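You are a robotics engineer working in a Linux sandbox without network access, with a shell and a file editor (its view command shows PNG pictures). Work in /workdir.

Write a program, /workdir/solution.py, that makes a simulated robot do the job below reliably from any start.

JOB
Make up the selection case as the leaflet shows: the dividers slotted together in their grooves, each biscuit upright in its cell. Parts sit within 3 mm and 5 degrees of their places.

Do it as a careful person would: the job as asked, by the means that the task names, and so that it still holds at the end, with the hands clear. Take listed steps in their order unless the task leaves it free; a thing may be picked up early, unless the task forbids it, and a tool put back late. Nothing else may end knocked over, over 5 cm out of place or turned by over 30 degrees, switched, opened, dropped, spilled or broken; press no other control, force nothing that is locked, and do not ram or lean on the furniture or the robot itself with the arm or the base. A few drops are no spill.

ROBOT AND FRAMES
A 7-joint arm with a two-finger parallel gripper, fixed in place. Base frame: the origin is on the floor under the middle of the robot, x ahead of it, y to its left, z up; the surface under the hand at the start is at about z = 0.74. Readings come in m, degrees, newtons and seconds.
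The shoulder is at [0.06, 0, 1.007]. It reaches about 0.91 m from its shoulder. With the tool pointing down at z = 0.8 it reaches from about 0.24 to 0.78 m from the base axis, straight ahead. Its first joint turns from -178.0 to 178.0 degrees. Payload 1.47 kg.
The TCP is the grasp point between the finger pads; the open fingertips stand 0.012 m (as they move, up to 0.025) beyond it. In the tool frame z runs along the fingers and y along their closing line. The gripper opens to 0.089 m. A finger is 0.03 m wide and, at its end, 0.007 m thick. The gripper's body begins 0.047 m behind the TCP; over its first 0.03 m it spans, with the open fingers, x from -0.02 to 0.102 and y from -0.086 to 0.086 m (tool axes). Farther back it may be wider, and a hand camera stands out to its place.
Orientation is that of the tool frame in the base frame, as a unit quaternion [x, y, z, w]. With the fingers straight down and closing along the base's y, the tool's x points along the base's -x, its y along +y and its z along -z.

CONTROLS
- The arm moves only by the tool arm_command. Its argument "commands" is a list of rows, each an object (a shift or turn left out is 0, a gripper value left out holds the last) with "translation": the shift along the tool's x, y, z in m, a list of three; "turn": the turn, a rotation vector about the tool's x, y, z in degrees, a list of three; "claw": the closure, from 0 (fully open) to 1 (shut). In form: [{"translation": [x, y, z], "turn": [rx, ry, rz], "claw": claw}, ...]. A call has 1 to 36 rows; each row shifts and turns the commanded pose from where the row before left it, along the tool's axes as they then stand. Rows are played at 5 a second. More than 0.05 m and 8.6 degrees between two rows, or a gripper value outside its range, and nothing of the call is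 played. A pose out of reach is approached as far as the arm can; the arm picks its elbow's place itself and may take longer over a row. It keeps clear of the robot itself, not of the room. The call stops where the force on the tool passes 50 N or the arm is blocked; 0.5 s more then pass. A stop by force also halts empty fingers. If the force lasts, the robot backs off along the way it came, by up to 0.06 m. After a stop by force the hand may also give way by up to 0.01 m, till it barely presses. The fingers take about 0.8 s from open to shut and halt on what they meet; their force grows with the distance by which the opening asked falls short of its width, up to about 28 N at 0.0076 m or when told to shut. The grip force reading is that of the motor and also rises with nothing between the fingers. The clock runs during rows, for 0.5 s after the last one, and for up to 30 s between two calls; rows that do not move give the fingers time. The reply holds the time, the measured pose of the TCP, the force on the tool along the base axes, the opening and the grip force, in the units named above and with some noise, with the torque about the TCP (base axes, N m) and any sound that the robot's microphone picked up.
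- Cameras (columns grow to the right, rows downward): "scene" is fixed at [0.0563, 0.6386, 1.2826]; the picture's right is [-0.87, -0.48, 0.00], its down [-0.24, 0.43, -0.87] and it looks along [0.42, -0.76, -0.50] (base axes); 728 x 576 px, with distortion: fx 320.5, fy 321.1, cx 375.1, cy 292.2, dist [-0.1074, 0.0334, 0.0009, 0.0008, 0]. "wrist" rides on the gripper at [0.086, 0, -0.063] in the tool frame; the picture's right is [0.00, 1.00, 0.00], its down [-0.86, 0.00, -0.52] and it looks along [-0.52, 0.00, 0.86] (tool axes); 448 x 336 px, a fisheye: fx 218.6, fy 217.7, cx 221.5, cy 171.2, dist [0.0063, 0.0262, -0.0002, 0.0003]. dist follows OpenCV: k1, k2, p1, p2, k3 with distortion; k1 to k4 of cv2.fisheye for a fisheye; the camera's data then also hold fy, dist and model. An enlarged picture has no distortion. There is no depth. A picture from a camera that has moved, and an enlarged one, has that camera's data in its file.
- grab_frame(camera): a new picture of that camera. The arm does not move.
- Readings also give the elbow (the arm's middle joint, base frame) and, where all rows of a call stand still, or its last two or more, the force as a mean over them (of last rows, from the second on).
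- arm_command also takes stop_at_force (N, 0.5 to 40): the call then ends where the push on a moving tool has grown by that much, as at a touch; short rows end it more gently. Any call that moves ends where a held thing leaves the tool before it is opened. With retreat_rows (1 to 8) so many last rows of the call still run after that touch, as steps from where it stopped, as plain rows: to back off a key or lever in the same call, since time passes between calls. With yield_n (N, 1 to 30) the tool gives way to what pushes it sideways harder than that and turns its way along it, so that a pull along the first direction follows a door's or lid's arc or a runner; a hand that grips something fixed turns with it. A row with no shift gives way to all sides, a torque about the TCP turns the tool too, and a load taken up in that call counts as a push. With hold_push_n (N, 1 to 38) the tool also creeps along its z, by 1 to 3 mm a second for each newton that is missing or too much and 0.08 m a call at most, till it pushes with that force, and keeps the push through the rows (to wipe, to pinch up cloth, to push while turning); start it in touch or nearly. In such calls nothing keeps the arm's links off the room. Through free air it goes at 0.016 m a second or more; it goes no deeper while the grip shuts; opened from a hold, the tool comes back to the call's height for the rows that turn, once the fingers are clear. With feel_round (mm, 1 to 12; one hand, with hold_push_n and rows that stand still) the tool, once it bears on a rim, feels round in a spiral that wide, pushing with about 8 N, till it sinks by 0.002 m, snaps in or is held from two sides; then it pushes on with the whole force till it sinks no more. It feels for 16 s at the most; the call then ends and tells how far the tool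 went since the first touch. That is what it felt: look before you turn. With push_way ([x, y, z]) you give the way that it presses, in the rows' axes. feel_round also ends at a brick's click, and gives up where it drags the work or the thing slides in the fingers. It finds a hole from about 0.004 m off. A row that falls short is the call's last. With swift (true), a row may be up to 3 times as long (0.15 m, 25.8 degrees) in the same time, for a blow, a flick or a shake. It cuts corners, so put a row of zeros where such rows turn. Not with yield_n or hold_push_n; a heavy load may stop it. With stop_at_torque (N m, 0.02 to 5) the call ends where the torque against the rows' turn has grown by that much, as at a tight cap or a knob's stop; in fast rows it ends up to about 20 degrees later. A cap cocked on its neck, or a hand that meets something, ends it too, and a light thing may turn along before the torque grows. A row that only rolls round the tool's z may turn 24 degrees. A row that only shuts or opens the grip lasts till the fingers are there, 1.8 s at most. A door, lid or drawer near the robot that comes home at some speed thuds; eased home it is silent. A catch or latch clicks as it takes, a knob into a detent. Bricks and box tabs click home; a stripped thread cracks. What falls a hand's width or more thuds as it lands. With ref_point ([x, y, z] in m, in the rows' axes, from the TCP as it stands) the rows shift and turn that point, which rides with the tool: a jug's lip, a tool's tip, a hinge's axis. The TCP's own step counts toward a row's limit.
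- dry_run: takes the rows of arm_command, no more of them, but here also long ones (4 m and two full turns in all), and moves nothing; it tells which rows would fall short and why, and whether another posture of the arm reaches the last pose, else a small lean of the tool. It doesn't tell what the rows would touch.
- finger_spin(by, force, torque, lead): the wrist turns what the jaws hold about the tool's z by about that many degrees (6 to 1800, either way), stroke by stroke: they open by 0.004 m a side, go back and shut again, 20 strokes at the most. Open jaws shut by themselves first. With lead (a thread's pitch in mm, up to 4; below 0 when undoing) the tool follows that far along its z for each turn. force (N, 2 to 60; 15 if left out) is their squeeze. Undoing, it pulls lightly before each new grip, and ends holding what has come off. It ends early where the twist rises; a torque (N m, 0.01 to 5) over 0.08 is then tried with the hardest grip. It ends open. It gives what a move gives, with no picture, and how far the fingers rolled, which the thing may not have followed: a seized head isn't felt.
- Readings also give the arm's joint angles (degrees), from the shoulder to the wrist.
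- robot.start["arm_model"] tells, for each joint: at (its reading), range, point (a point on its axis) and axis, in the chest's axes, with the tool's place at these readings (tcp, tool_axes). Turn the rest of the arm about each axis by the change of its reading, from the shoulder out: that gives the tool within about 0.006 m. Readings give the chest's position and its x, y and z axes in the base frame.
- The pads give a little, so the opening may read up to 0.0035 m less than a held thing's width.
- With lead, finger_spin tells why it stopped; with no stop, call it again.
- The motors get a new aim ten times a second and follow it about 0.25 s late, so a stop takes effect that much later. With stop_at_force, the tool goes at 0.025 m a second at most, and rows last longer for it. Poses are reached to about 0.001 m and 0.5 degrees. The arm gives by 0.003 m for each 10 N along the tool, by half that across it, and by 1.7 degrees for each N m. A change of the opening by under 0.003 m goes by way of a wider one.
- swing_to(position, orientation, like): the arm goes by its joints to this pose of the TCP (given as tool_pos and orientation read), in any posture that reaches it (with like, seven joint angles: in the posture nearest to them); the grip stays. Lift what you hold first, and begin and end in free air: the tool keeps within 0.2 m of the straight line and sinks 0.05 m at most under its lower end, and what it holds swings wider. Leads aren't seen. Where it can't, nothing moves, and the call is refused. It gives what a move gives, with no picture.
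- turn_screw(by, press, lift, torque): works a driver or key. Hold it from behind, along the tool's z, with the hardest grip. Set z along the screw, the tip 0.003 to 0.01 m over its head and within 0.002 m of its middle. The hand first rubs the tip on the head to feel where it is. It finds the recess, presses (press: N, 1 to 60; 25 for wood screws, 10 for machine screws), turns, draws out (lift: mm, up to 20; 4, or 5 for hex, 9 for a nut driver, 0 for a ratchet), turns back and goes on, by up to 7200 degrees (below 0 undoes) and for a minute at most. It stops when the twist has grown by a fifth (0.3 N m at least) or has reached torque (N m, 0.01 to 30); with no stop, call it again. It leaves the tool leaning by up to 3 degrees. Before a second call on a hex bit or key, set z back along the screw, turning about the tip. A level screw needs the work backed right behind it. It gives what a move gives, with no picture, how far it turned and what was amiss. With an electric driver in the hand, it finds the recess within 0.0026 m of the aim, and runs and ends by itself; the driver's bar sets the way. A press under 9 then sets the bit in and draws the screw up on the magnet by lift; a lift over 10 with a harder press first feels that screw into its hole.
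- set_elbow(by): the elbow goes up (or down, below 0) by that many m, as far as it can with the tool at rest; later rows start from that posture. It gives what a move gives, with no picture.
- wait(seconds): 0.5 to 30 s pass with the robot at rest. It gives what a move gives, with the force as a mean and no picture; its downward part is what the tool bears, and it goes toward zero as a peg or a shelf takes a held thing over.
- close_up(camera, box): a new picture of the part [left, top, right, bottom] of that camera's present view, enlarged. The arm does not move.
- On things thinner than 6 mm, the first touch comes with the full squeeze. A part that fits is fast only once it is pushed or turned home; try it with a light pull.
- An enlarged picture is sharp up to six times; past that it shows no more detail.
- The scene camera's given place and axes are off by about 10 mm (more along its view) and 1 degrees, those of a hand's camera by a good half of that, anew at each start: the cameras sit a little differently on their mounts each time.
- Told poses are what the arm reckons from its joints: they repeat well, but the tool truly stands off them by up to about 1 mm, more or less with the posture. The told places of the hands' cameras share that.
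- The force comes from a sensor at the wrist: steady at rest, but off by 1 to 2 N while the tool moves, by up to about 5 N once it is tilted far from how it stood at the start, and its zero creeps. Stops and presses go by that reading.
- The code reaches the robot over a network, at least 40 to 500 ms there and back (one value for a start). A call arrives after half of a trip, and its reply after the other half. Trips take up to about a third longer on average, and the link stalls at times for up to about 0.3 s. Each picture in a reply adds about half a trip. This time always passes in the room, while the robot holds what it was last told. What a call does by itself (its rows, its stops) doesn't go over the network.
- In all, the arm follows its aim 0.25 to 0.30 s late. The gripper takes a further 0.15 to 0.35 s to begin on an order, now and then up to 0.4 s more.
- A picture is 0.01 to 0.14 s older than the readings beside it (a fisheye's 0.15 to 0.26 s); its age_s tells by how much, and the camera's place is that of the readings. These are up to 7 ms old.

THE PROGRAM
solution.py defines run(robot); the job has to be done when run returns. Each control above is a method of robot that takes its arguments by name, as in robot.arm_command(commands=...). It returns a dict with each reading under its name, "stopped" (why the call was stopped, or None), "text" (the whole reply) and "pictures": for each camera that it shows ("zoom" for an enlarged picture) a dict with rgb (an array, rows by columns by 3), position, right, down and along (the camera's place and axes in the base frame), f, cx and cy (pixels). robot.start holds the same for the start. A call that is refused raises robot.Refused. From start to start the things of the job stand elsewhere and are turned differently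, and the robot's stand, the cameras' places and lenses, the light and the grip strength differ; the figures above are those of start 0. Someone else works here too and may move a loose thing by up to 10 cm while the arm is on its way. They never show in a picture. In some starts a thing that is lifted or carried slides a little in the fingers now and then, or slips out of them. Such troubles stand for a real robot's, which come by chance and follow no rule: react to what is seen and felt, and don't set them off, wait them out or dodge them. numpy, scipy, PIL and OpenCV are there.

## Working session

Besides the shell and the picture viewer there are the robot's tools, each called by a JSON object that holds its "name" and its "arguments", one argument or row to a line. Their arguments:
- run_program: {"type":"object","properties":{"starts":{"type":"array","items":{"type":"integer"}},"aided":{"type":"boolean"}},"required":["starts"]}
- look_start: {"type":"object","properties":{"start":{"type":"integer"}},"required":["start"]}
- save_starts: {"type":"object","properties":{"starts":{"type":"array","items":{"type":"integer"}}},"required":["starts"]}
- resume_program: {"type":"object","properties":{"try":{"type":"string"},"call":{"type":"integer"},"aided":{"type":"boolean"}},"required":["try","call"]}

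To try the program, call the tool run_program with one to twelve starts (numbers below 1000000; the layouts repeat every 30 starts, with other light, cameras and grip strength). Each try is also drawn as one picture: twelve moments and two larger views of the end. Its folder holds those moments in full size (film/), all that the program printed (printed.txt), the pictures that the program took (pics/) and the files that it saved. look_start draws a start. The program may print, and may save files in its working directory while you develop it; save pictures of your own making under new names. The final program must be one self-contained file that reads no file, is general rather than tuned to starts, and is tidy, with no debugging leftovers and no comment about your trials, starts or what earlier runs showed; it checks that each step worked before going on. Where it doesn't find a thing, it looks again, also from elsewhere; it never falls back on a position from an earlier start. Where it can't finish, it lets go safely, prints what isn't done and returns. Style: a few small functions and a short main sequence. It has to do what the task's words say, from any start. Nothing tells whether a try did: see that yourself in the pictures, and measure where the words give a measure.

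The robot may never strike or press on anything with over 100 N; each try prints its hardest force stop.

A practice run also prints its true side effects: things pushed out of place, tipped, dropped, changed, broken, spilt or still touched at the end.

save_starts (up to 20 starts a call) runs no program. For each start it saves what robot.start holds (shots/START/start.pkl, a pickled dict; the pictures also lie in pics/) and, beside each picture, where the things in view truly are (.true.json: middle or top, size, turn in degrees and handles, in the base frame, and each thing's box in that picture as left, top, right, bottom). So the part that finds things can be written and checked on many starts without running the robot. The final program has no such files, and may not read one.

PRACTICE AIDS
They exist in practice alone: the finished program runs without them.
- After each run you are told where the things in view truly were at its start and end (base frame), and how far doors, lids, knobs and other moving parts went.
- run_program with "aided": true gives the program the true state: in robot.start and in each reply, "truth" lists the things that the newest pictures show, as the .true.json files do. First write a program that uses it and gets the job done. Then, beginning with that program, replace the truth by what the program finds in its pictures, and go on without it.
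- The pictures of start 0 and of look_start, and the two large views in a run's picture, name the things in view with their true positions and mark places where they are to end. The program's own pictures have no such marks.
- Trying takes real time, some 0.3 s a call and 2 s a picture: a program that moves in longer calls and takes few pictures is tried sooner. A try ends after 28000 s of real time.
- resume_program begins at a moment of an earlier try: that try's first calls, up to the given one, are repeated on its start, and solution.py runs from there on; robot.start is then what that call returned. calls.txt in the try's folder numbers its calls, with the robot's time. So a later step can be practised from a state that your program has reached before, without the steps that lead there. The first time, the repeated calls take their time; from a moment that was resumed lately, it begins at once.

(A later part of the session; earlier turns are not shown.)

```bash
cd /workdir && cat p1_core.py p2_see.py
```

```text
"""Makes up the selection case: two cream dividers, two black ones across them, then nine biscuits.

A hand pose is (x, y, z, heading, lean, roll): the TCP, the bearing of the camera's side of the hand, the
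tilt of the fingers toward that bearing and their tilt across it. The place of a thing is (x, y, z, yaw),
with z at its foot. Lengths are in metres, angles in degrees.
"""
import itertools
from collections import namedtuple

import cv2
import numpy as np
from scipy import ndimage
from scipy.optimize import least_squares
from scipy.spatial.transform import Rotation

TABLE = 0.74
CASE_HALF, CASE_HEIGHT, CASE_FLOOR, PITCH = 0.1, 0.03, TABLE + 0.006, 0.062
DIVIDER_LENGTH, DIVIDER_THICK, DIVIDER_HEIGHT, RACK_FLOOR = 0.189, 0.004, 0.024, TABLE + 0.008
LEAFLET_HALF, LEAFLET_HEIGHT, LEAFLET_SLANT = 0.21, 0.265, 27
BISCUIT_RADIUS, BISCUIT_HEIGHT = 0.0205, 0.027
BENCH_MIDDLE, BENCH_SPAN = np.array([0.6, 0.1, TABLE, 0.0]), (0.38, 0.54)
OPEN, TRAVEL_HEIGHT, FORBIDDEN, SEEN = 0.089, 0.825, 1000, 0.18
SHOULDER = np.array([0.06, 0.0, 1.007])
FINGERS_DOWN = np.diag([1.0, -1.0, -1.0])
Z = np.array([0.0, 0.0, 1.0])

# The leaflet's steps. Places are in cells from the middle of the case, along its labelled wall and across it.
Part = namedtuple('Part', 'kind along across turn', defaults=[0])
PARTS = [Part('cream', 0, 0.5), Part('cream', 0, -0.5), Part('black', 0.5, 0, 90), Part('black', -0.5, 0, 90),
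         Part('lemon', 0, 0), Part('jam', -1, 0), Part('jam', 1, 0), Part('chocolate', 0, 1), Part('chocolate', 0, -1),
         Part('pistachio', -1, 1), Part('pistachio', 1, -1), Part('gem', 1, 1), Part('gem', -1, -1)]
CASE_WALLS = [(0, 1.55, 0), (0, -1.55, 0), (1.55, 0, 90), (-1.55, 0, 90)]
Thing = namedtuple('Thing', 'kind place score')


class Trouble(Exception):
    """A step did not go as it should."""


# ---------------------------------------------------------------- geometry

def wrap(angle, period=360):
    return (angle + period / 2) % period - period / 2


def bearing(angle):
    """The level unit vector at this angle from the base's x."""
    angle = np.radians(angle)
    return np.stack([np.cos(angle), np.sin(angle), np.zeros_like(angle)], -1)


def apart(a, b):
    return np.hypot(a[..., 0] - b[..., 0], a[..., 1] - b[..., 1])


def relative(points, place):
    """The points' level offsets from the place, along its yaw and across it."""
    return (points[..., :3] - place[:3]) @ bearing(place[3] + np.array([0, 90])).T


def grid(*ranges):
    return np.stack(np.meshgrid(*ranges, indexing='ij'), -1).astype(float)


def axes(pose):
    """The tool's axes, as columns, for one hand pose or many."""
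    angles = np.asarray(pose)[..., [3, 5, 4]] * [1, 1, -1]
    return Rotation.from_euler('ZXY', angles, degrees=True).as_matrix() @ FINGERS_DOWN


def shifted(pose, shift):
    return np.concatenate([pose[..., :3] + shift, pose[..., 3:]], -1)


def fingertip(opening):
    """How far the fingertips stand beyond the TCP; they swing on links."""
    return np.sqrt(0.055 ** 2 - (opening / 2 - 0.009) ** 2) - 0.03


# ---------------------------------------------------------------- pictures

class View:
    """A picture of the wrist camera, read at points of the room."""

    def __init__(self, picture, pose, opening, mount, tint):
        self.picture, self.pose, self.opening = picture, pose, opening
        self.rgb = (picture['rgb'] / tint).astype(np.float32)
        self.remount(mount)

    def remount(self, mount):
        """Corrects the told camera by a shift and a turn in its own axes."""
        told = np.stack([self.picture[key] for key in ('right', 'down', 'along')], 1)
        self.eye = self.picture['position'] + told @ mount[:3]
        self.axes = told @ Rotation.from_rotvec(mount[3:]).as_matrix()

    def pixels(self, points):
        rays = (points - self.eye) @ self.axes
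        off_axis = np.hypot(rays[..., :1], rays[..., 1:2]) + 1e-12
        angle = np.arctan2(off_axis, rays[..., 2:])
        flat = rays[..., :2] / off_axis * angle * np.polyval([*self.picture['dist'][::-1], 1], angle ** 2)
        return flat * [self.picture['f'], self.picture['fy']] + [self.picture['cx'], self.picture['cy']]

    def colours(self, points):
        where = np.moveaxis(self.pixels(points), -1, 0)[::-1]
        return np.stack([ndimage.map_coordinates(self.rgb[..., k], where, order=1, mode='nearest')
                         for k in range(3)], -1)

    def shows(self, points):
        """Which of the points are in the picture and not behind the hand."""
        half = np.array(self.rgb.shape[1::-1]) / 2
        offset = self.pixels(points) - half
        shown = (np.abs(offset) < half - 3).all(-1) & (np.linalg.norm(offset, axis=-1) < 1.04 * half[0])
        tool = axes(self.pose)
        eye, rays = (self.eye - self.pose[:3]) @ tool, (points - self.eye) @ tool
        slope = rays / np.maximum(-rays[..., :1], 1e-6)
        shown &= eye[2] + slope[..., 2] * (eye[0] - 0.04) > -0.044
        for face in (0.016, 0.008, 0.0, -0.008, -0.016):
            hit = eye + slope * (eye[0] - face)
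            up, out = fingertip(self.opening) - hit[..., 2], np.abs(hit[..., 1]) - self.opening / 2
            shown &= (up < -0.003) | (out < -0.003) | (out > np.interp(up, [0, 0.03, 0.06], [0.01, 0.02, 0.06]))
        return shown


def top_view(views, points):
    """The colours at the points, each from the nearest view that shows it, and NaN where none does."""
    distance = np.array([np.where(view.shows(points), apart(points, view.eye), np.inf) for view in views])
    rgb = np.full(points.shape, np.nan, np.float32)
    for view, own in zip(views, (distance == distance.min(0)) & np.isfinite(distance)):
        rgb[own] = view.colours(points[own])
    return rgb


# ---------------------------------------------------------------- finding and measuring things

DIVIDERS = ('cream', 'black')
# the height and the radius of each biscuit's topping, and its colour
TOPPINGS = {'lemon': (0.026, 0.018, (1.0, 0.82, 0.22)), 'jam': (0.027, 0.0125, (1.0, 0.17, 0.17)),
            'chocolate': (0.0245, 0.016, (1.0, 0.78, 0.7)), 'pistachio': (0.0233, 0.019, (0.78, 1.0, 0.5)),
            'gem': (0.0223, 0.0162, (1.0, 0.62, 0.74))}
# for each kind a mix of red, green and blue that is higher inside its outline than outside
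TONES = {'case': (0.7, 0.0, -0.7), 'leaflet': (1.0, 0.0, -0.4), 'cream': (-0.7, 1.3, 0.0), 'black': (-1.2, 0.0, 0.7),
         'lemon': (0.2, 0.4, -0.35), 'jam': (0.15, -0.65, 0.4), 'chocolate': (-0.8, -0.6, 1.15),
         'pistachio': (-0.3, 0.8, -0.3), 'gem': (0.4, -1.0, 0.6)}
# from close by a black divider can gleam brighter than what is round it, so hue counts for more there
SHEEN = (-0.3, -0.3, 0.8)


def rectangle(length, width, yaw, counts):
    """Points along the ends and sides of a level rectangle about the origin, and their outward normals."""
    points, normals = [], []
    for side in range(4):
        out, half, count = bearing(yaw + 90 * side), np.roll([length, width], side) / 2, counts[side % 2]
        along = (np.arange(count) - (count - 1) / 2) * 2 * (half[1] - 0.001) / count
        points.append(half[0] * out + np.outer(along, np.cross(Z, out)))
        normals.append(np.tile(out, (count, 1)))
    return np.concatenate(points), np.concatenate(normals)


def outline(kind, yaw):
    """The level edge by which a thing is known, with its foot at the origin: points and outward normals."""
    if kind in TOPPINGS:
        height, radius, _ = TOPPINGS[kind]
        normals = bearing(np.arange(0, 360, 5))
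        return radius * normals + height * Z, normals
    if kind == 'leaflet':
        along = np.linspace(-LEAFLET_HALF, LEAFLET_HALF, 211)
        return np.outer(along, bearing(yaw + 90)), np.tile(-bearing(yaw), (len(along), 1))
    if kind == 'case':
        points, normals = rectangle(2 * CASE_HALF, 2 * CASE_HALF, yaw, (24, 24))
        return points + CASE_HEIGHT * Z, normals
    points, normals = rectangle(DIVIDER_LENGTH - 0.002, DIVIDER_THICK, yaw, (9, 45))
    return points + DIVIDER_HEIGHT * Z, normals


def tone(kind, rgb):
    return np.sqrt(rgb + 10) @ np.float32(TONES[kind])


def soften(step):
    return step / (1 + np.abs(step))


def match_map(windows, inner, outer):
    """For each window of a map of tones, how evenly the tone falls from its inner to its outer pixels."""
    total = squares = 0
    for a, b in zip(inner, outer):
        step = cv2.patchNaNs(soften(windows[..., a[0], a[1]] - windows[..., b[0], b[1]]))
        total, squares = total + step / len(inner), squares + step * step / len(inner)
    return total - 0.6 * np.sqrt(np.abs(squares - total ** 2))


def candidates(kind, views, middle, span):
    """The places within the span (x, y, yaw) of the middle that look most like this kind, with their scores."""
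    step, inside, outside, turn = SEARCHES[kind]
    edge = outline(kind, 0)[0]
    margin = int((np.linalg.norm(edge[:, :2], axis=1).max() + outside) / step) + 1
    counts = (np.array(span[:2]) / step).astype(int) + margin
    plane = middle[:3] + grid(*(step * np.arange(-count, count + 1) for count in counts), edge[:1, 2])[:, :, 0]
    tones = cv2.GaussianBlur(tone(kind, top_view(views, plane)), (3, 3), 0)
    windows = np.lib.stride_tricks.sliding_window_view(tones, (2 * margin + 1,) * 2)
    plane = plane[margin:-margin, margin:-margin]
    best, best_yaw = np.zeros((2, *plane.shape[:2]))
    for yaw in middle[3] + turn * np.arange(-(span[2] // turn), span[2] // turn + 1):
        points, normals = (part[::3, :2] / step for part in outline(kind, yaw))
        score = match_map(windows, *(np.rint(points + gap * normals).astype(int) + margin for gap in (-inside, outside)))
        best_yaw[score > best] = yaw
        best = np.maximum(best, score)
    while best.max() > 0.1:
        peak = np.unravel_index(best.argmax(), best.shape)
        place = np.r_[plane[peak][:2], middle[2], best_yaw[peak]]
        yield Thing(kind, place, best[peak])
        best[(np.abs(relative(plane, place)) < [0.025 if kind in TOPPINGS else 0.15, 0.025]).all(-1)] = 0


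# for the rough search: its step, how far inside and outside the outline it looks, and its step of yaw
SEARCHES = {'case': (0.004, 0.004, 0.006, 3), 'leaflet': (0.004, 0.005, 0.008, 1.5),
            **dict.fromkeys(DIVIDERS, (0.002, 0.002, 0.008, 2)), **dict.fromkeys(TOPPINGS, (0.0015, 0.004, 0.002, 360))}


def contrasts(kind, place, changes, view, gap):
    """For each change to the place, the contrast across those visible points of the outline that it bears on."""
    points, normals = outline(kind, place[3])
    facing = ((view.eye - place[:3] - points) * normals).sum(1) > 0
    if kind == 'black':  # its top and its side show as one
        points[facing, 2] = 0
    if kind == 'case':
        points, normals = np.r_[points, points[facing] * [1, 1, 0]], np.r_[normals, normals[facing]]
    used = view.shows(place[:3] + points) & (np.abs(changes[:, :3] @ normals.T).max(0) > 1e-6)
    turns = Rotation.from_euler('z', -changes[:, 3:], degrees=True).as_matrix()
    inner, outer = ((points + side * normals)[used] @ turns + (place + changes)[:, None, :3] for side in (-gap, gap))
    step = np.sqrt(view.colours(inner) + 10) - np.sqrt(view.colours(outer) + 10)
    return soften(step @ TONES[kind] + (step @ SHEEN + 0.6 * np.abs(step[..., 1]) if kind == 'black' else 0))


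def refine(kind, place, views, freedom):
    """Moves the place (along, across, up, round: as far as each is free) to where the outline fits best."""
    moves = np.eye(4) * [1, 1, 1, 500]
    moves[:2, :3] = bearing(place[3] + np.array([0, 90]))
    rough = [(0.001, 0.0007, 12)] if kind in DIVIDERS else [(0.002, 0.002, 4), (0.0012, 0.0007, 3)]
    for gap, step, count in rough + [(0.0008, 0.0002, 3)]:
        steps = step * np.arange(-count, count + 1)
        changes = grid(*(steps if free else [0] for free in freedom)).reshape(-1, 4) @ moves
        scores = np.concatenate([contrasts(kind, place, changes, view, gap) for view in views], 1)
        if scores.shape[1] < 5:
            return Thing(kind, place, 0.0)
        best = scores.mean(1).argmax()
        place = place + changes[best]
    return Thing(kind, place, scores[best].mean() - 0.6 * scores[best].std())


def measure(kind, guess, views, free_height=False):
    """The place of the thing near the guess, and how well its outline fits there."""
    if kind not in DIVIDERS:
        return refine(kind, guess, views, (1, 1, free_height, kind not in TOPPINGS))
    sides = refine(kind, guess, views, (0, 1, 0, 1))
    ends = refine(kind, sides.place, views, (1, 0, free_height, 0))
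    return ends._replace(score=min(sides.score, 2 * ends.score))


def sight(kind, guess, view):
    """The thing near the guess in a close view, at whatever height it stands."""
    found = [Thing(kind, guess, 0.0)]
    for foot in (guess[2], TABLE + CASE_HEIGHT / 2, TABLE + CASE_HEIGHT):
        span = (0.03, 0.03, 0) if kind in TOPPINGS else (0.012, 0.012, 6)
        for thing in itertools.islice(candidates(kind, [view], np.r_[guess[:2], foot, guess[3]], span), 1):
            thing = measure(kind, thing.place, [view])
            if kind not in TOPPINGS or colour_gap(kind, thing.place, [view]) < 0.35:
                found.append(thing)
    return max(found, key=lambda thing: thing.score * (1.2 if thing.place[2] == guess[2] else 1))


def colour_gap(kind, place, views):
    """How far the colour at this place is from that of the kind's topping; glare is left out."""
    height, radius, colour = TOPPINGS[kind]
    disc = np.multiply.outer(np.linspace(0.2, 0.65, 4) * radius, bearing(np.arange(0, 360, 20))).reshape(-1, 3)
    rgb = top_view(views, place[:3] + disc + height * Z)
    seen = np.percentile(rgb, 30, axis=0)
    return np.linalg.norm(seen / seen.max() - colour)


def grain_yaw(case, views):
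    """The case's yaw, turned so that it runs with the grain of its floor, as its labelled wall does."""
    steps = np.linspace(-0.06, 0.06, 61)
    floor = case[:3] + 0.006 * Z + grid(steps, steps) @ bearing(case[3] + np.array([0, 90]))
    nearest = min(views, key=lambda view: apart(view.eye, case))
    shade = np.log(nearest.colours(floor)[..., 1] + 10)
    stripes = [shade.mean(axis) for axis in (0, 1)]
    ripple = [np.abs(ndimage.gaussian_filter1d(line, 2, order=2))[5:-5].mean() for line in stripes]
    return case[3] + 90 * np.argmax(ripple)


def rim_sightings(view, case, reach):
    """Points of the case's rim (along, across), the pixels where that edge shows, and its normals there."""
    points, normals = outline('case', case[3])
    points += case[:3]
    steps, step = np.linspace(-reach, reach, 41, retstep=True)
    rgb = view.colours(points[:, None] + steps[:, None] * normals[:, None])
    fall = ndimage.gaussian_filter1d(rgb[..., 2] - rgb[..., 0], max(1, 0.0006 / step), order=1, mode='nearest') / step
    clear = view.shows(points) & (fall.max(1) > 3000) & (((view.eye - points) * normals).sum(1) < 0)
    points, normals, found = points[clear], normals[clear], steps[fall.argmax(1)][clear]
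    along = view.pixels(points + 0.001 * np.cross(Z, normals)) - view.pixels(points)
    across = along[:, ::-1] * [1, -1] / np.linalg.norm(along, axis=1, keepdims=True)
    return relative(points, case), view.pixels(points + found[:, None] * normals), across


def calibrate(views, case):
    """How the camera sits on its mount, from the case's rim in several views, and the error left in pixels."""
    def errors(state, sightings):
        corner, sides = np.r_[state[:2], TABLE + CASE_HEIGHT], bearing(state[2] + np.array([0, 90]))
        for view, (rim, pixels, across) in zip(views, sightings):
            view.remount(state[3:])
            yield ((view.pixels(corner + rim @ sides) - pixels) * across).sum(1)

    state = np.r_[case[[0, 1, 3]], np.zeros(6)]
    for reach in (0.02, 0.008, 0.004, 0.003):
        sightings = [rim_sightings(view, np.r_[state[:2], TABLE, state[2]], reach) for view in views]
        fit = least_squares(lambda trial: np.concatenate([*errors(trial, sightings), 30 * trial[3:]]), state,
                            loss='soft_l1', f_scale=0.3, x_scale='jac')
        state = fit.x
    return state[3:], np.percentile(np.abs(fit.fun), 90)
```

```bash
cd /workdir && cat p3_plan.py
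```

```text
# ---------------------------------------------------------------- reach and clearance

def slack(poses):
    """How much farther than these poses the arm could stretch."""
    fingers = axes(poses)[..., 2]
    wrist = poses[..., :3] - 0.2468 * fingers - SHOULDER
    along = (wrist * fingers).sum(-1)
    return 0.6488 - np.hypot(along, np.linalg.norm(np.cross(wrist, fingers), axis=-1) - 0.076)


def hand_balls(opening, with_divider):
    """Balls (x, y, z, radius) in the tool frame that cover the fingers, the hand, the camera and the wrist."""
    tip, pad = fingertip(opening), opening / 2
    balls = [(0.012, pad + 0.003, tip - 0.004, 0.004), (-0.012, pad + 0.003, tip - 0.004, 0.004),
             (0.009, pad + 0.006, tip - 0.018, 0.007), (-0.009, pad + 0.006, tip - 0.018, 0.007),
             (0, pad + 0.003, tip - 0.004, 0.004), (0, pad + 0.005, tip - 0.04, 0.016), (0, pad + 0.02, -0.035, 0.016),
             (0, 0.048 + opening / 4, -0.06, 0.018), (0, 0.02, -0.085, 0.04), (0, 0, -0.14, 0.046), (0, 0, -0.2, 0.05),
             (0, 0, -0.27, 0.065), (0.088, 0.005, -0.068, 0.025), (0.06, 0, -0.11, 0.025)]
    balls += [(x, 0, 0.02, 0.012) for x in (-0.085, -0.045, 0.045, 0.085) if with_divider]
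    return np.r_[balls, np.multiply(balls, [1, -1, 1, 1])]


def outside(*excesses):
    """The distance to a convex body from how far points are beyond each of its faces; below 0 inside it."""
    return np.linalg.norm(np.maximum(excesses, 0), axis=0) + np.minimum(np.max(excesses, axis=0), 0)


def reaching(point, beyond, headings, leans, rolls=(0,)):
    """The hand poses that have the point this far beyond the TCP."""
    poses = grid([point[0]], [point[1]], [point[2]], wrap(np.array(headings)), leans, rolls).reshape(-1, 6)
    return shifted(poses, -beyond * axes(poses)[..., 2])


def hover(poses):
    return shifted(poses, 0.045 * Z)


def lookout(poses):
    """The pose above and behind a grasp from which the camera looks down on it."""
    return shifted(poses, 0.06 * Z - 0.06 * bearing(poses[..., 3]))


def waypoints(corners, step):
    """Poses along straight lines through the corners, at most a row's length and turn apart."""
    way = [corners[0]]
    for corner in corners[1:]:
        change = corner - way[-1]
        count = int(np.ceil(max(np.linalg.norm(change[:3]) / step, np.linalg.norm(change[3:]) / 7)))
        way += list(np.linspace(way[-1], corner, count + 1)[1:])
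    return np.array(way)


def grasps(kind, place):
    """The hand poses in which a thing that stands at this place can be taken."""
    if kind in DIVIDERS:
        return reaching(place[:3] + 0.018 * Z, 0.014, place[3] + [0, 180], range(0, 36, 5), (0, -3, 3))
    point, headings = place[:3] + 0.0155 * Z, range(-150, 151, 10)
    return np.r_[reaching(point, 0.0237, headings, range(0, 21, 5)), reaching(point + 0.002 * Z, 0.018, headings, range(25, 71, 5))]


# ---------------------------------------------------------------- the robot and its table

class Arm:
    """The robot's moves and pictures."""

    def __init__(self, robot):
        self.robot, self.reading, self.asked = robot, robot.start, OPEN
        self.mount, self.tint = np.zeros(6), np.ones(3)

    @property
    def pose(self):
        turn = Rotation.from_quat(self.reading['orientation']) * Rotation.from_matrix(FINGERS_DOWN)
        heading, roll, pitch = turn.as_euler('ZXY', degrees=True)
        return np.r_[self.reading['tool_pos'], heading, -pitch, roll]

    @property
    def opening(self):
        return self.reading['gripper_width']

    @property
    def holding(self):
        return self.opening > self.asked + 0.0015

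    def unwind(self):
        """Turns the wrist to where it has room to turn both ways."""
        pose = np.array([0.5, -0.1, 1.02, 90, 0, 0])
        self.reading = self.robot.swing_to(position=pose[:3].tolist(), like=[-12, 0, 0, 105, 0, 70, -102],
                                           orientation=Rotation.from_matrix(axes(pose)).as_quat().tolist())

    def play(self, rows, **options):
        """Plays the rows; tells whether a touch ended them."""
        for first in range(0, len(rows), 36):
            self.reading = self.robot.arm_command(commands=rows[first:first + 36], **options)
            stopped = self.reading['stopped']
            if stopped and 'as was asked' not in stopped:
                raise Trouble(stopped)
            if stopped:
                return True
        return False

    def move(self, *corners, step=0.035, **options):
        way = waypoints([self.pose, *corners], step)
        rows = [{'translation': (axes(a).T @ (b - a)[:3]).tolist(),
                 'turn': Rotation.from_matrix(axes(a).T @ axes(b)).as_rotvec(degrees=True).tolist()}
                for a, b in zip(way, way[1:])]
        touched = self.play(rows + [{}, {}], **options)
        if not touched and np.linalg.norm(self.pose[:3] - way[-1, :3]) > 0.008:
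            raise Trouble('the arm fell short of its aim')

    def settle(self, pose):
        """Goes to the pose and takes up most of what it is then off by."""
        self.move(pose, step=0.02)
        error = self.pose - pose
        if np.abs(error[:3]).max() > 0.0006 or np.abs(error[3:]).max() > 0.2:
            self.move(pose + error / 2)

    def lower(self, pose, force=3):
        """Sinks gently to the pose or to a touch; tells how far above the pose it ended."""
        self.move(pose, step=0.003, stop_at_force=force)
        return self.pose[2] - pose[2]

    def grip(self, opening):
        if opening != self.asked:
            self.asked = opening
            self.play([{'claw': 1 - opening / OPEN}])

    def look(self):
        picture = self.robot.grab_frame(camera='wrist')['pictures']['wrist']
        return View(picture, self.pose, self.opening, self.mount, self.tint)


class Bench:
    """What is known of the table, and the choice of poses and ways that keep clear of what stands on it."""

    def __init__(self, arm):
        self.arm, self.case, self.leaflet = arm, None, None
        self.views, self.loose, self.done = [], [], []

    def goal(self, part):
        offset = PITCH * np.array([part.along, part.across]) @ bearing(self.case[3] + np.array([0, 90]))
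        return np.r_[self.case[:2] + offset[:2], CASE_FLOOR, self.case[3] + part.turn]

    def over_case(self, place):
        return np.abs(relative(place, self.case)).max() < CASE_HALF

    def biscuits(self):
        return [thing.place for thing in self.loose if thing.kind in TOPPINGS and thing.score > 0.3]

    def scan(self, shift=0.0):
        """Pictures the whole table from above, and finds the case and the leaflet."""
        self.views = []
        for y in np.linspace(-0.27, 0.39, 4)[::-1 if self.arm.pose[1] > 0.06 else 1]:
            pose = np.array([0.6 - shift, y + shift, 1.02, 90, 15, 0])
            self.arm.move(pose) if self.leaflet is None else self.travel(pose)
            self.views.append(self.arm.look())
        self.find_furniture()

    def find_furniture(self):
        found = [next(candidates(kind, self.views, BENCH_MIDDLE, (*BENCH_SPAN, turn)), None)
                 for kind, turn in (('case', 45), ('leaflet', 24))]
        if not all(thing and thing.score > 0.25 for thing in found):
            raise Trouble('the case or the leaflet is not to be seen')
        case = measure('case', found[0].place, self.views).place
        case[3] = grain_yaw(case, self.views) if not self.done else self.case[3] + wrap(case[3] - self.case[3], 90)
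        self.case, self.leaflet = case, found[1].place

    def tune_camera(self):
        """Learns the camera's colour cast from the grey table, and its true place on the hand from the case."""
        self.scan()
        rgb = np.concatenate([view.picture['rgb'][20:200, 60:330].reshape(-1, 3) for view in self.views]) + 1.0
        self.arm.tint = np.median(rgb / rgb[:, 1:2], axis=0)
        views = list(self.views)
        for heading in (90, -90):
            poses = np.r_[self.case[:2], 0.9, heading, 0, 0] - np.outer(np.arange(0, 0.2, 0.01), np.eye(6)[0])
            self.travel(poses[np.argmax(slack(poses) > 0.01)])
            views.append(self.arm.look())
        views = [View(view.picture, view.pose, view.opening, np.zeros(6), self.arm.tint) for view in views]
        mount, error = calibrate(views, self.case)
        if error > 1.2:
            raise Trouble('the views of the case disagree')
        self.arm.mount, self.views = mount, views[:-2]
        self.find_furniture()

    def list_loose(self):
        """Lists what the last scan shows of the parts that are still wanted."""
        self.loose = []
        for kind in dict.fromkeys(part.kind for part in PARTS if part not in self.done):
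            middle = np.r_[BENCH_MIDDLE[:2], RACK_FLOOR if kind in DIVIDERS else TABLE + 0.002, 0]
            seen = itertools.islice(candidates(kind, self.views, middle, (*BENCH_SPAN, 90)), 40)
            self.loose += list(itertools.islice(filter(self.plausible, seen), 4))

    def plausible(self, thing):
        """Rules out the leaflet's prints, parts that are already home, and shadows along walls and dividers."""
        kind, place, _ = thing
        back, side = relative(place, self.leaflet)
        if back > -0.01 and abs(side) < LEAFLET_HALF + 0.01:
            return False
        if kind in TOPPINGS:
            home = any(apart(place, self.goal(part)) < 0.02 for part in self.done)
            return not home and colour_gap(kind, place, self.views) < 0.35
        lines = [self.goal(part) for part in self.done + [Part('wall', *wall) for wall in CASE_WALLS]]
        lines += [other.place for other in self.loose if other.score > 0.36]
        return not any((np.abs(relative(place, line)) < [0.07, 0.017]).all() and abs(wrap(place[3] - line[3], 180)) < 7
                       for line in lines)

    def take_guess(self, kind):
        """The likeliest place of a loose thing of this kind, struck off the list; one in the case comes first."""
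        def promise(thing):
            return thing.score - 0.3 * apart(thing.place, self.case) + 0.3 * self.over_case(thing.place) * (thing.score > 0.3)

        best = max((thing for thing in self.loose if thing.kind == kind), key=promise, default=None)
        self.loose = [thing for thing in self.loose if thing is not best]
        return best

    def free_spot(self, place, grasp):
        """A plain piece of table or tray, within easy reach, to which a far biscuit can be brought."""
        right = min(other[1] for other in self.biscuits() + [place])
        plane = grid(np.arange(0.45, 0.78, 0.003), np.arange(right - 0.03, place[1] + 0.15, 0.003), [TABLE])[:, :, 0]
        shade = np.log(np.nan_to_num(top_view(self.views, plane))[..., 2] + 10)
        rough = ndimage.maximum_filter(ndimage.gaussian_gradient_magnitude(shade, 1), 21, mode='constant', cval=1)
        spots, rough = plane[::2, ::2].reshape(-1, 3), rough[::2, ::2].ravel()
        poses = shifted(np.tile(grasp, (len(spots), 1)), spots - place[:3])
        cost = self.effort(poses, 0.054, place) + 1000 * rough + 100 * np.abs(apart(spots, SHOULDER) - 0.6)
        return np.r_[spots[cost.argmin()], 0]

    def clearance(self, poses, opening, target=None):
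        """The hand's room in each pose: from the leaflet and, near a target, from the low things round that."""
        balls = hand_balls(opening, opening < 0.025)
        points = poses[:, None, :3] + balls[:, :3] @ axes(poses).swapaxes(1, 2)
        height = points[..., 2] - TABLE
        back, side = np.moveaxis(relative(points, self.leaflet), -1, 0)
        cos, sin, _ = bearing(LEAFLET_SLANT)
        gaps = [outside(height * sin - back * cos, np.abs(side) - LEAFLET_HALF, height - LEAFLET_HEIGHT) - 0.006]
        if target is not None:
            gaps.append(height + 0.004)
            gaps += [outside(apart(points, other) - BISCUIT_RADIUS, points[..., 2] - other[2] - BISCUIT_HEIGHT)
                     for other in self.biscuits() if apart(other, target) > 0.025]
            if not self.over_case(target):
                gaps.append(outside(np.abs(relative(points, self.case)).max(-1) - CASE_HALF, height - CASE_HEIGHT))
        return (np.min(gaps, axis=0) - balls[:, 3]).min(1)

    def effort(self, poses, opening, target):
        """How awkward it is to work on the target in each pose; FORBIDDEN or more where it can't be done."""
        stages = (poses, hover(poses), lookout(poses))
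        room = np.min([self.clearance(stage, opening, target) for stage in stages], axis=0)
        reach = np.min([slack(stage) for stage in stages], axis=0)
        twist = np.abs(poses[:, 3] - np.degrees(np.arctan2(poses[:, 1], poses[:, 0] - SHOULDER[0])))
        return (np.abs(poses[:, 4]) + 5 * np.abs(poses[:, 5]) + 0.02 * np.abs(np.abs(poses[:, 3]) - 90)
                + 4000 * np.maximum(0.008 - room, 0) + FORBIDDEN * ((self.clearance(poses, opening) < -0.004) | (reach < 0.006) | (twist > 140)))

    def choose(self, poses, opening, target, extra=0):
        effort = self.effort(poses, opening, target)
        if effort.min() >= FORBIDDEN:
            raise Trouble('the hand cannot get there')
        return poses[(effort + extra).argmin()]

    def travel(self, goal):
        """Takes the shortest way, over the things on the table, that leaves the leaflet alone."""
        start, opening = self.arm.pose, self.arm.opening
        level = max(start[2], goal[2], TRAVEL_HEIGHT)
        first, last = (shifted(pose, (level - pose[2]) * Z) for pose in (start, goal))
        detours = [0 * Z] + [length * bearing(angle) for length in (0.05, 0.12, 0.22) for angle in (180, 215)]

        def cost(corners):
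            way = waypoints(corners, 0.015)
            cramped = np.maximum(0.02 - self.clearance(way, opening), 0) + np.maximum(0.003 - slack(way), 0) * 5
            folded = np.maximum(0.22 - apart(way, SHOULDER), 0)
            return apart(way[1:], way[:-1]).sum() + 2000 * ((cramped + folded) ** 2).sum()

        ways = ([first, shifted(first, a), shifted(last, b), last] for a in detours for b in detours)
        self.arm.move(*min(ways, key=cost), goal)
```

```bash
cd /workdir && cat p4_job.py p9_log.py build.py lib.py mont.py
```

```text
# ---------------------------------------------------------------- handling

def openings(kind):
    """How wide the fingers come to a thing, what they are told to shut to, and how wide they leave it in the case."""
    return (0.026, 0.0, 0.02) if kind in DIVIDERS else (0.054, 0.034, 0.0425)


def landings(kind, grasp, place, goal):
    """The hand poses that bring a thing, taken from its place with this grasp, onto the goal."""
    headings = wrap(goal[3] + np.arange(0, 360, 180 if kind in DIVIDERS else 90))
    held = grasp[:3] - place[:3]
    points = goal[:3] + held @ bearing(grasp[3]) * bearing(headings) + held[2] * Z
    return np.c_[points, headings, np.tile([grasp[4], 0], (len(headings), 1))]


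def plan_grasp(bench, thing, goal):
    """The grasp that suits both the taking and the placing."""
    wide, _, release = openings(thing.kind)
    options = grasps(thing.kind, thing.place)
    ends = np.concatenate([landings(thing.kind, grasp, thing.place, goal) for grasp in options])
    placing = bench.effort(ends, release, goal).reshape(len(options), -1).min(1)
    return bench.choose(options, wide, thing.place, np.minimum(placing, 100))


def approach(arm, bench, guess, goal):
    """Confirms and measures a thing from two sides. Gives it, with the hand over its grasp, or else None."""
    bench.travel(lookout(plan_grasp(bench, guess, goal)))
    arm.grip(openings(guess.kind)[0])
    views = [arm.look()]
    thing = sight(guess.kind, guess.place, views[0])
    if thing.score < SEEN:
        return None
    bench.travel(hover(plan_grasp(bench, thing, goal)))
    views.append(arm.look())
    thing = measure(thing.kind, thing.place, views, free_height=True)
    return thing if thing.score >= SEEN else None


def find(arm, bench, part):
    """Goes to a loose thing of the part's kind, and looks round afresh where there is none as expected."""
    for shift, tries in ((None, 1), (0.0, 3), (0.06, 4)):
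        if shift is not None:
            bench.scan(shift)
            bench.list_loose()
        for _ in range(tries):
            guess = bench.take_guess(part.kind)
            thing = guess and approach(arm, bench, guess, bench.goal(part))
            if thing:
                return thing
    raise Trouble('it is not to be found')


def pick(arm, grasp, shut):
    """Takes hold and lifts; gives the pose in which the fingers shut."""
    arm.settle(shifted(grasp, 0.022 * Z))
    if arm.lower(grasp, force=5) > 0.004:
        raise Trouble('something is in the way of the fingers')
    arm.grip(shut)
    grasp = arm.pose
    if arm.holding:
        arm.move(shifted(grasp, 0.025 * Z), step=0.01)
    if not arm.holding:
        raise Trouble('the fingers hold nothing')
    return grasp


def release(arm, opening):
    arm.grip(opening)
    arm.move(hover(arm.pose), step=0.02)


def set_down(arm, bench, pose, opening):
    bench.travel(hover(pose))
    arm.lower(shifted(pose, -0.002 * Z))
    release(arm, opening)


def carry(arm, bench, part, grasp, place):
    """Brings the held thing over its goal, and gives its landing pose once the case is seen to be there."""
    def landing():
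        goal = bench.goal(part)
        return bench.choose(landings(part.kind, grasp, place, goal), openings(part.kind)[2], goal)

    for _ in range(4):
        bench.travel(hover(landing()))
        expected, seen = bench.case, measure('case', bench.case, [arm.look()])
        if seen.score < SEEN:
            bench.scan()
            continue
        bench.case = seen.place
        if apart(expected, seen.place) < 0.003:
            return landing()
    raise Trouble('the case cannot be measured')


def slot_in(arm, landing):
    """Pushes a divider home; where it catches, it is tried a little farther along."""
    for nudge in (0, 0.0015, -0.0015, 0.003, -0.003):
        aim = shifted(landing, nudge * bearing(landing[3]) - 0.002 * Z)
        arm.settle(shifted(aim, 0.033 * Z))
        height = arm.lower(aim, force=5)
        for _ in range(2):
            if 0.006 < height:
                height = arm.lower(aim, force=6)
        if height < 0.01:
            return
    raise Trouble('the divider does not go into its grooves')


def stand_in(arm, landing):
    """Lowers a biscuit into its cell, as deep as the fingers fit between the walls."""
    tips = landing[2] + fingertip(arm.opening) * axes(landing)[2, 2] - CASE_FLOOR
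    aim = shifted(landing, max(0.018 - tips, 0) * Z)
    arm.settle(shifted(aim, 0.03 * Z))
    if arm.lower(aim) > 0.009 and arm.lower(aim) > 0.009:
        raise Trouble('the biscuit does not go into its cell')


def seated(arm, bench, part):
    """Looks at the part in the case; tells whether it sits in its place."""
    goal = bench.goal(part)
    pose = bench.choose(grasps(part.kind, goal), arm.opening, goal)
    bench.travel(hover(pose) if part.kind in DIVIDERS else lookout(pose))
    view = arm.look()
    case = measure('case', bench.case, [view])
    if case.score >= SEEN:
        bench.case = case.place
    goal = bench.goal(part)
    thing = measure(part.kind, goal, [view], free_height=part.kind in DIVIDERS)
    return thing.score >= SEEN and np.linalg.norm(thing.place[:3] - goal[:3]) < 0.005


def install(arm, bench, part):
    """One attempt to fetch the part and put it in its place; tells whether it now sits there."""
    wide, shut, free = openings(part.kind)
    thing = find(arm, bench, part)
    grasp = pick(arm, plan_grasp(bench, thing, bench.goal(part)), shut)
    try:
        if part.kind in TOPPINGS and grasp[4] > 22:  # a hand that leans so far does not fit into a cell
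            spot = bench.free_spot(thing.place, grasp)
            set_down(arm, bench, shifted(grasp, spot[:3] - thing.place[:3]), wide)
            bench.loose.append(Thing(part.kind, spot, 1.0))
            return False
        landing = carry(arm, bench, part, grasp, thing.place)
        (slot_in if part.kind in DIVIDERS else stand_in)(arm, landing)
        release(arm, free)
    finally:
        if arm.holding:
            set_down(arm, bench, grasp, wide)
    return seated(arm, bench, part)


def run(robot):
    arm = Arm(robot)
    bench = Bench(arm)
    try:
        arm.unwind()
        bench.tune_camera()
        bench.list_loose()
        for part in PARTS:
            for _ in range(4):
                try:
                    if install(arm, bench, part):
                        break
                except Trouble as trouble:
                    print(part, trouble)
                    bench.scan()
                    bench.list_loose()
            else:
                raise Trouble('too many attempts')
            bench.done.append(part)
    except (Trouble, robot.Refused) as trouble:
        print(trouble, [part for part in PARTS if part not in bench.done])
    bench.travel(np.array([0.5, bench.case[1], 1.0, 90, 0, 0]))


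# ================= development only =================
import pickle as _pk, traceback as _tb, time as _time
np.set_printoptions(suppress=True, linewidth=220, precision=4)
_N={'selection case':'case','cream divider':'cream','black divider':'black','lemon round':'lemon','jam drop':'jam','chocolate cup':'chocolate','pistachio macaron':'pistachio','iced gem':'gem'}
_f=open('trace.txt','w'); _G={'truth':[],'log':[],'t':0,'tag':''}; _print=print
def _w(*a): _print('%6.1f'%_G['t'],*a,file=_f,flush=True)
def print(*a): _print(*a); _w('PRINT',*a)
def _true(kind,p):
    T=[t for t in _G['truth'] if _N.get(t['name'])==kind.split()[-1]]
    return min(T,key=lambda t:np.hypot(*(np.array(t['centre'][:2])-p[:2]))) if T else None
def _err(th):
    t=_true(th.kind,th.place); s='%s %s s%.2f'%(th.kind,th.place,th.score)
    if t: s+=' err %s dyaw %.1f tilt %s'%(((th.place[:3]-np.r_[t['centre'][:2],t['foot_top_z'][0]])*1e3).round(1),wrap(th.place[3]-t['yaw'],180)*(th.kind not in TOPPINGS),t['tilt'])
    return s
def _hook(owner,name,before=None,after=None):
    get=(lambda:owner[name]) if isinstance(owner,dict) else (lambda:getattr(owner,name))
    try: fn=get()
    except (KeyError,AttributeError): return
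    def g(*a,**k):
        if before: before(*a,**k)
        old=_G['tag']; _G['tag']=old+'/'+name
        try: r=fn(*a,**k)
        finally: _G['tag']=old
        if after: after(r,*a,**k)
        return r
    owner.__setitem__(name,g) if isinstance(owner,dict) else setattr(owner,name,g)
class _Robot:
    def __init__(s,r): s.r=r; s.start=r.start; s.Refused=r.Refused
    def __getattr__(s,n):
        def g(**k):
            r=getattr(s.r,n)(**k); _G['t']=r.get('time_s',_G['t'])
            if r.get('truth') and n=='grab_frame': _G['truth']=r['truth']
            if 'thud' in r['text'] or 'click' in r['text']: _w('SOUND',r['text'][-120:])
            if r.get('stopped') and 'as was asked' not in r['stopped']: _w('STOP',r['stopped'][:80],r['tool_pos'],r['gripper_width'])
            return r
        return g
def _looked(v,arm):
    _G['log'].append(dict(v.picture,rgb=cv2.imencode('.png',v.picture['rgb'])[1],tag=_G['tag'],part=tuple(_G.get('part',())),pose=v.pose,width=v.opening,mount=arm.mount,tint=arm.tint,truth=_G['truth'],time=_G['t'],joints=arm.reading['joint angles']))
_g=globals()
_hook(Arm,'look',after=_looked)
_hook(Bench,'__init__',after=lambda r,b,a:_G.update(bench=b,arm=a))
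_hook(Arm,'lower',after=lambda r,a,p,**k:_w('   lower',((a.pose-p)[:3]*1e3).round(1),a.reading['ft_force']))
_hook(Bench,'scan',before=lambda *a:_w('scan'))
_hook(Bench,'list_loose',after=lambda r,b,*a:_w('loose',' '.join('%s(%.2f,%.2f)%.2f'%(t.kind[:3]+t.kind[4:7]*(' ' in t.kind),*t.place[:2],t.score) for t in b.loose)))
_hook(Bench,'free_spot',after=lambda r,*a:_w('  spot',r))
_hook(_g,'calibrate',after=lambda r,*a:_w('cal',r))
_hook(_g,'measure',after=lambda r,*a,**k:'sight' in _G['tag'] or _w('  measure',len(_G['log'])-1,_G['tag'].split('/')[-1],_err(r)))
_hook(_g,'sight',after=lambda r,*a,**k:_w('  sight',len(_G['log'])-1,_err(r)))
_hook(_g,'install',before=lambda a,b,p:(_G.update(part=p),_w('INSTALL',tuple(p))))
_hook(_g,'pick',after=lambda r,a,*x:_w('  picked',r,a.opening,a.reading['grasp_force']))
for _n in ('nudge','stand_up','scoop','set_down'): _hook(_g,_n,before=lambda *a,_n=_n,**k:_w('  '+_n.upper()))
#INJECT
_run=run
def run(robot):
    try:
        _run(_Robot(robot)); _G['arm'].look(); b=_G['bench']; C=_true('case',b.case)
        if C:
            b.case=np.r_[C['centre'][:2],TABLE,b.case[3]+wrap(C['yaw']-b.case[3],180)]; o=[]
            for p in PARTS:
                g=b.goal(p); t=_true(p.kind,g); o.append((np.linalg.norm(np.r_[t['centre'][:2],t['foot_top_z'][0]]-g[:3])*1e3,t['tilt']) if t else (999,0))
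            _w('END',np.array(o)[:,0].round(1),'tilt',np.array(o)[:,1].max(),'cpu',round(_time.process_time()))
    except Exception: _w('CRASH',_tb.format_exc())
    finally: _pk.dump(_G['log'],open('log.pkl','wb'))
import sys
s=''.join(open(f).read() for f in ('p1_core.py','p2_see.py','p3_plan.py','p4_job.py'))
if sys.argv[1:]!=['final']: s+=open('p9_log.py').read().replace('#INJECT',''.join(open(f).read() for f in sys.argv[1:]))
open('solution.py','w').write(s); compile(s,'solution.py','exec'); print(s.count('\n'),'lines')
import pickle,cv2,numpy as np,glob
from mont import mont
def load(run):
    L=pickle.load(open(f'runs/{run}/log.pkl','rb'))
    for p in L: p['rgb']=cv2.imdecode(p['rgb'],1)
    return L
def bgr(p): return p['rgb'][...,::-1].copy()
import cv2,sys,numpy as np
def mont(out,files,n=3,rot=False,size=None,scale=1):
    ims=[cv2.imread(f) if isinstance(f,str) else f for f in files]
    if rot: ims=[i[::-1,::-1] for i in ims]
    h=max(i.shape[0] for i in ims); w=max(i.shape[1] for i in ims)
    ims=[cv2.copyMakeBorder(i,0,h-i.shape[0]+2,0,w-i.shape[1]+2,cv2.BORDER_CONSTANT) for i in ims]
    while len(ims)%n: ims.append(ims[0]*0)
    m=np.vstack([np.hstack(ims[i:i+n]) for i in range(0,len(ims),n)])
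    if scale!=1: m=cv2.resize(m,None,fx=scale,fy=scale,interpolation=cv2.INTER_CUBIC if scale>1 else cv2.INTER_AREA)
    cv2.imwrite(out,m)
if __name__=='__main__':
    mont('pics/m.png',sys.argv[4:],int(sys.argv[1]),int(sys.argv[2]),scale=float(sys.argv[3]))
```

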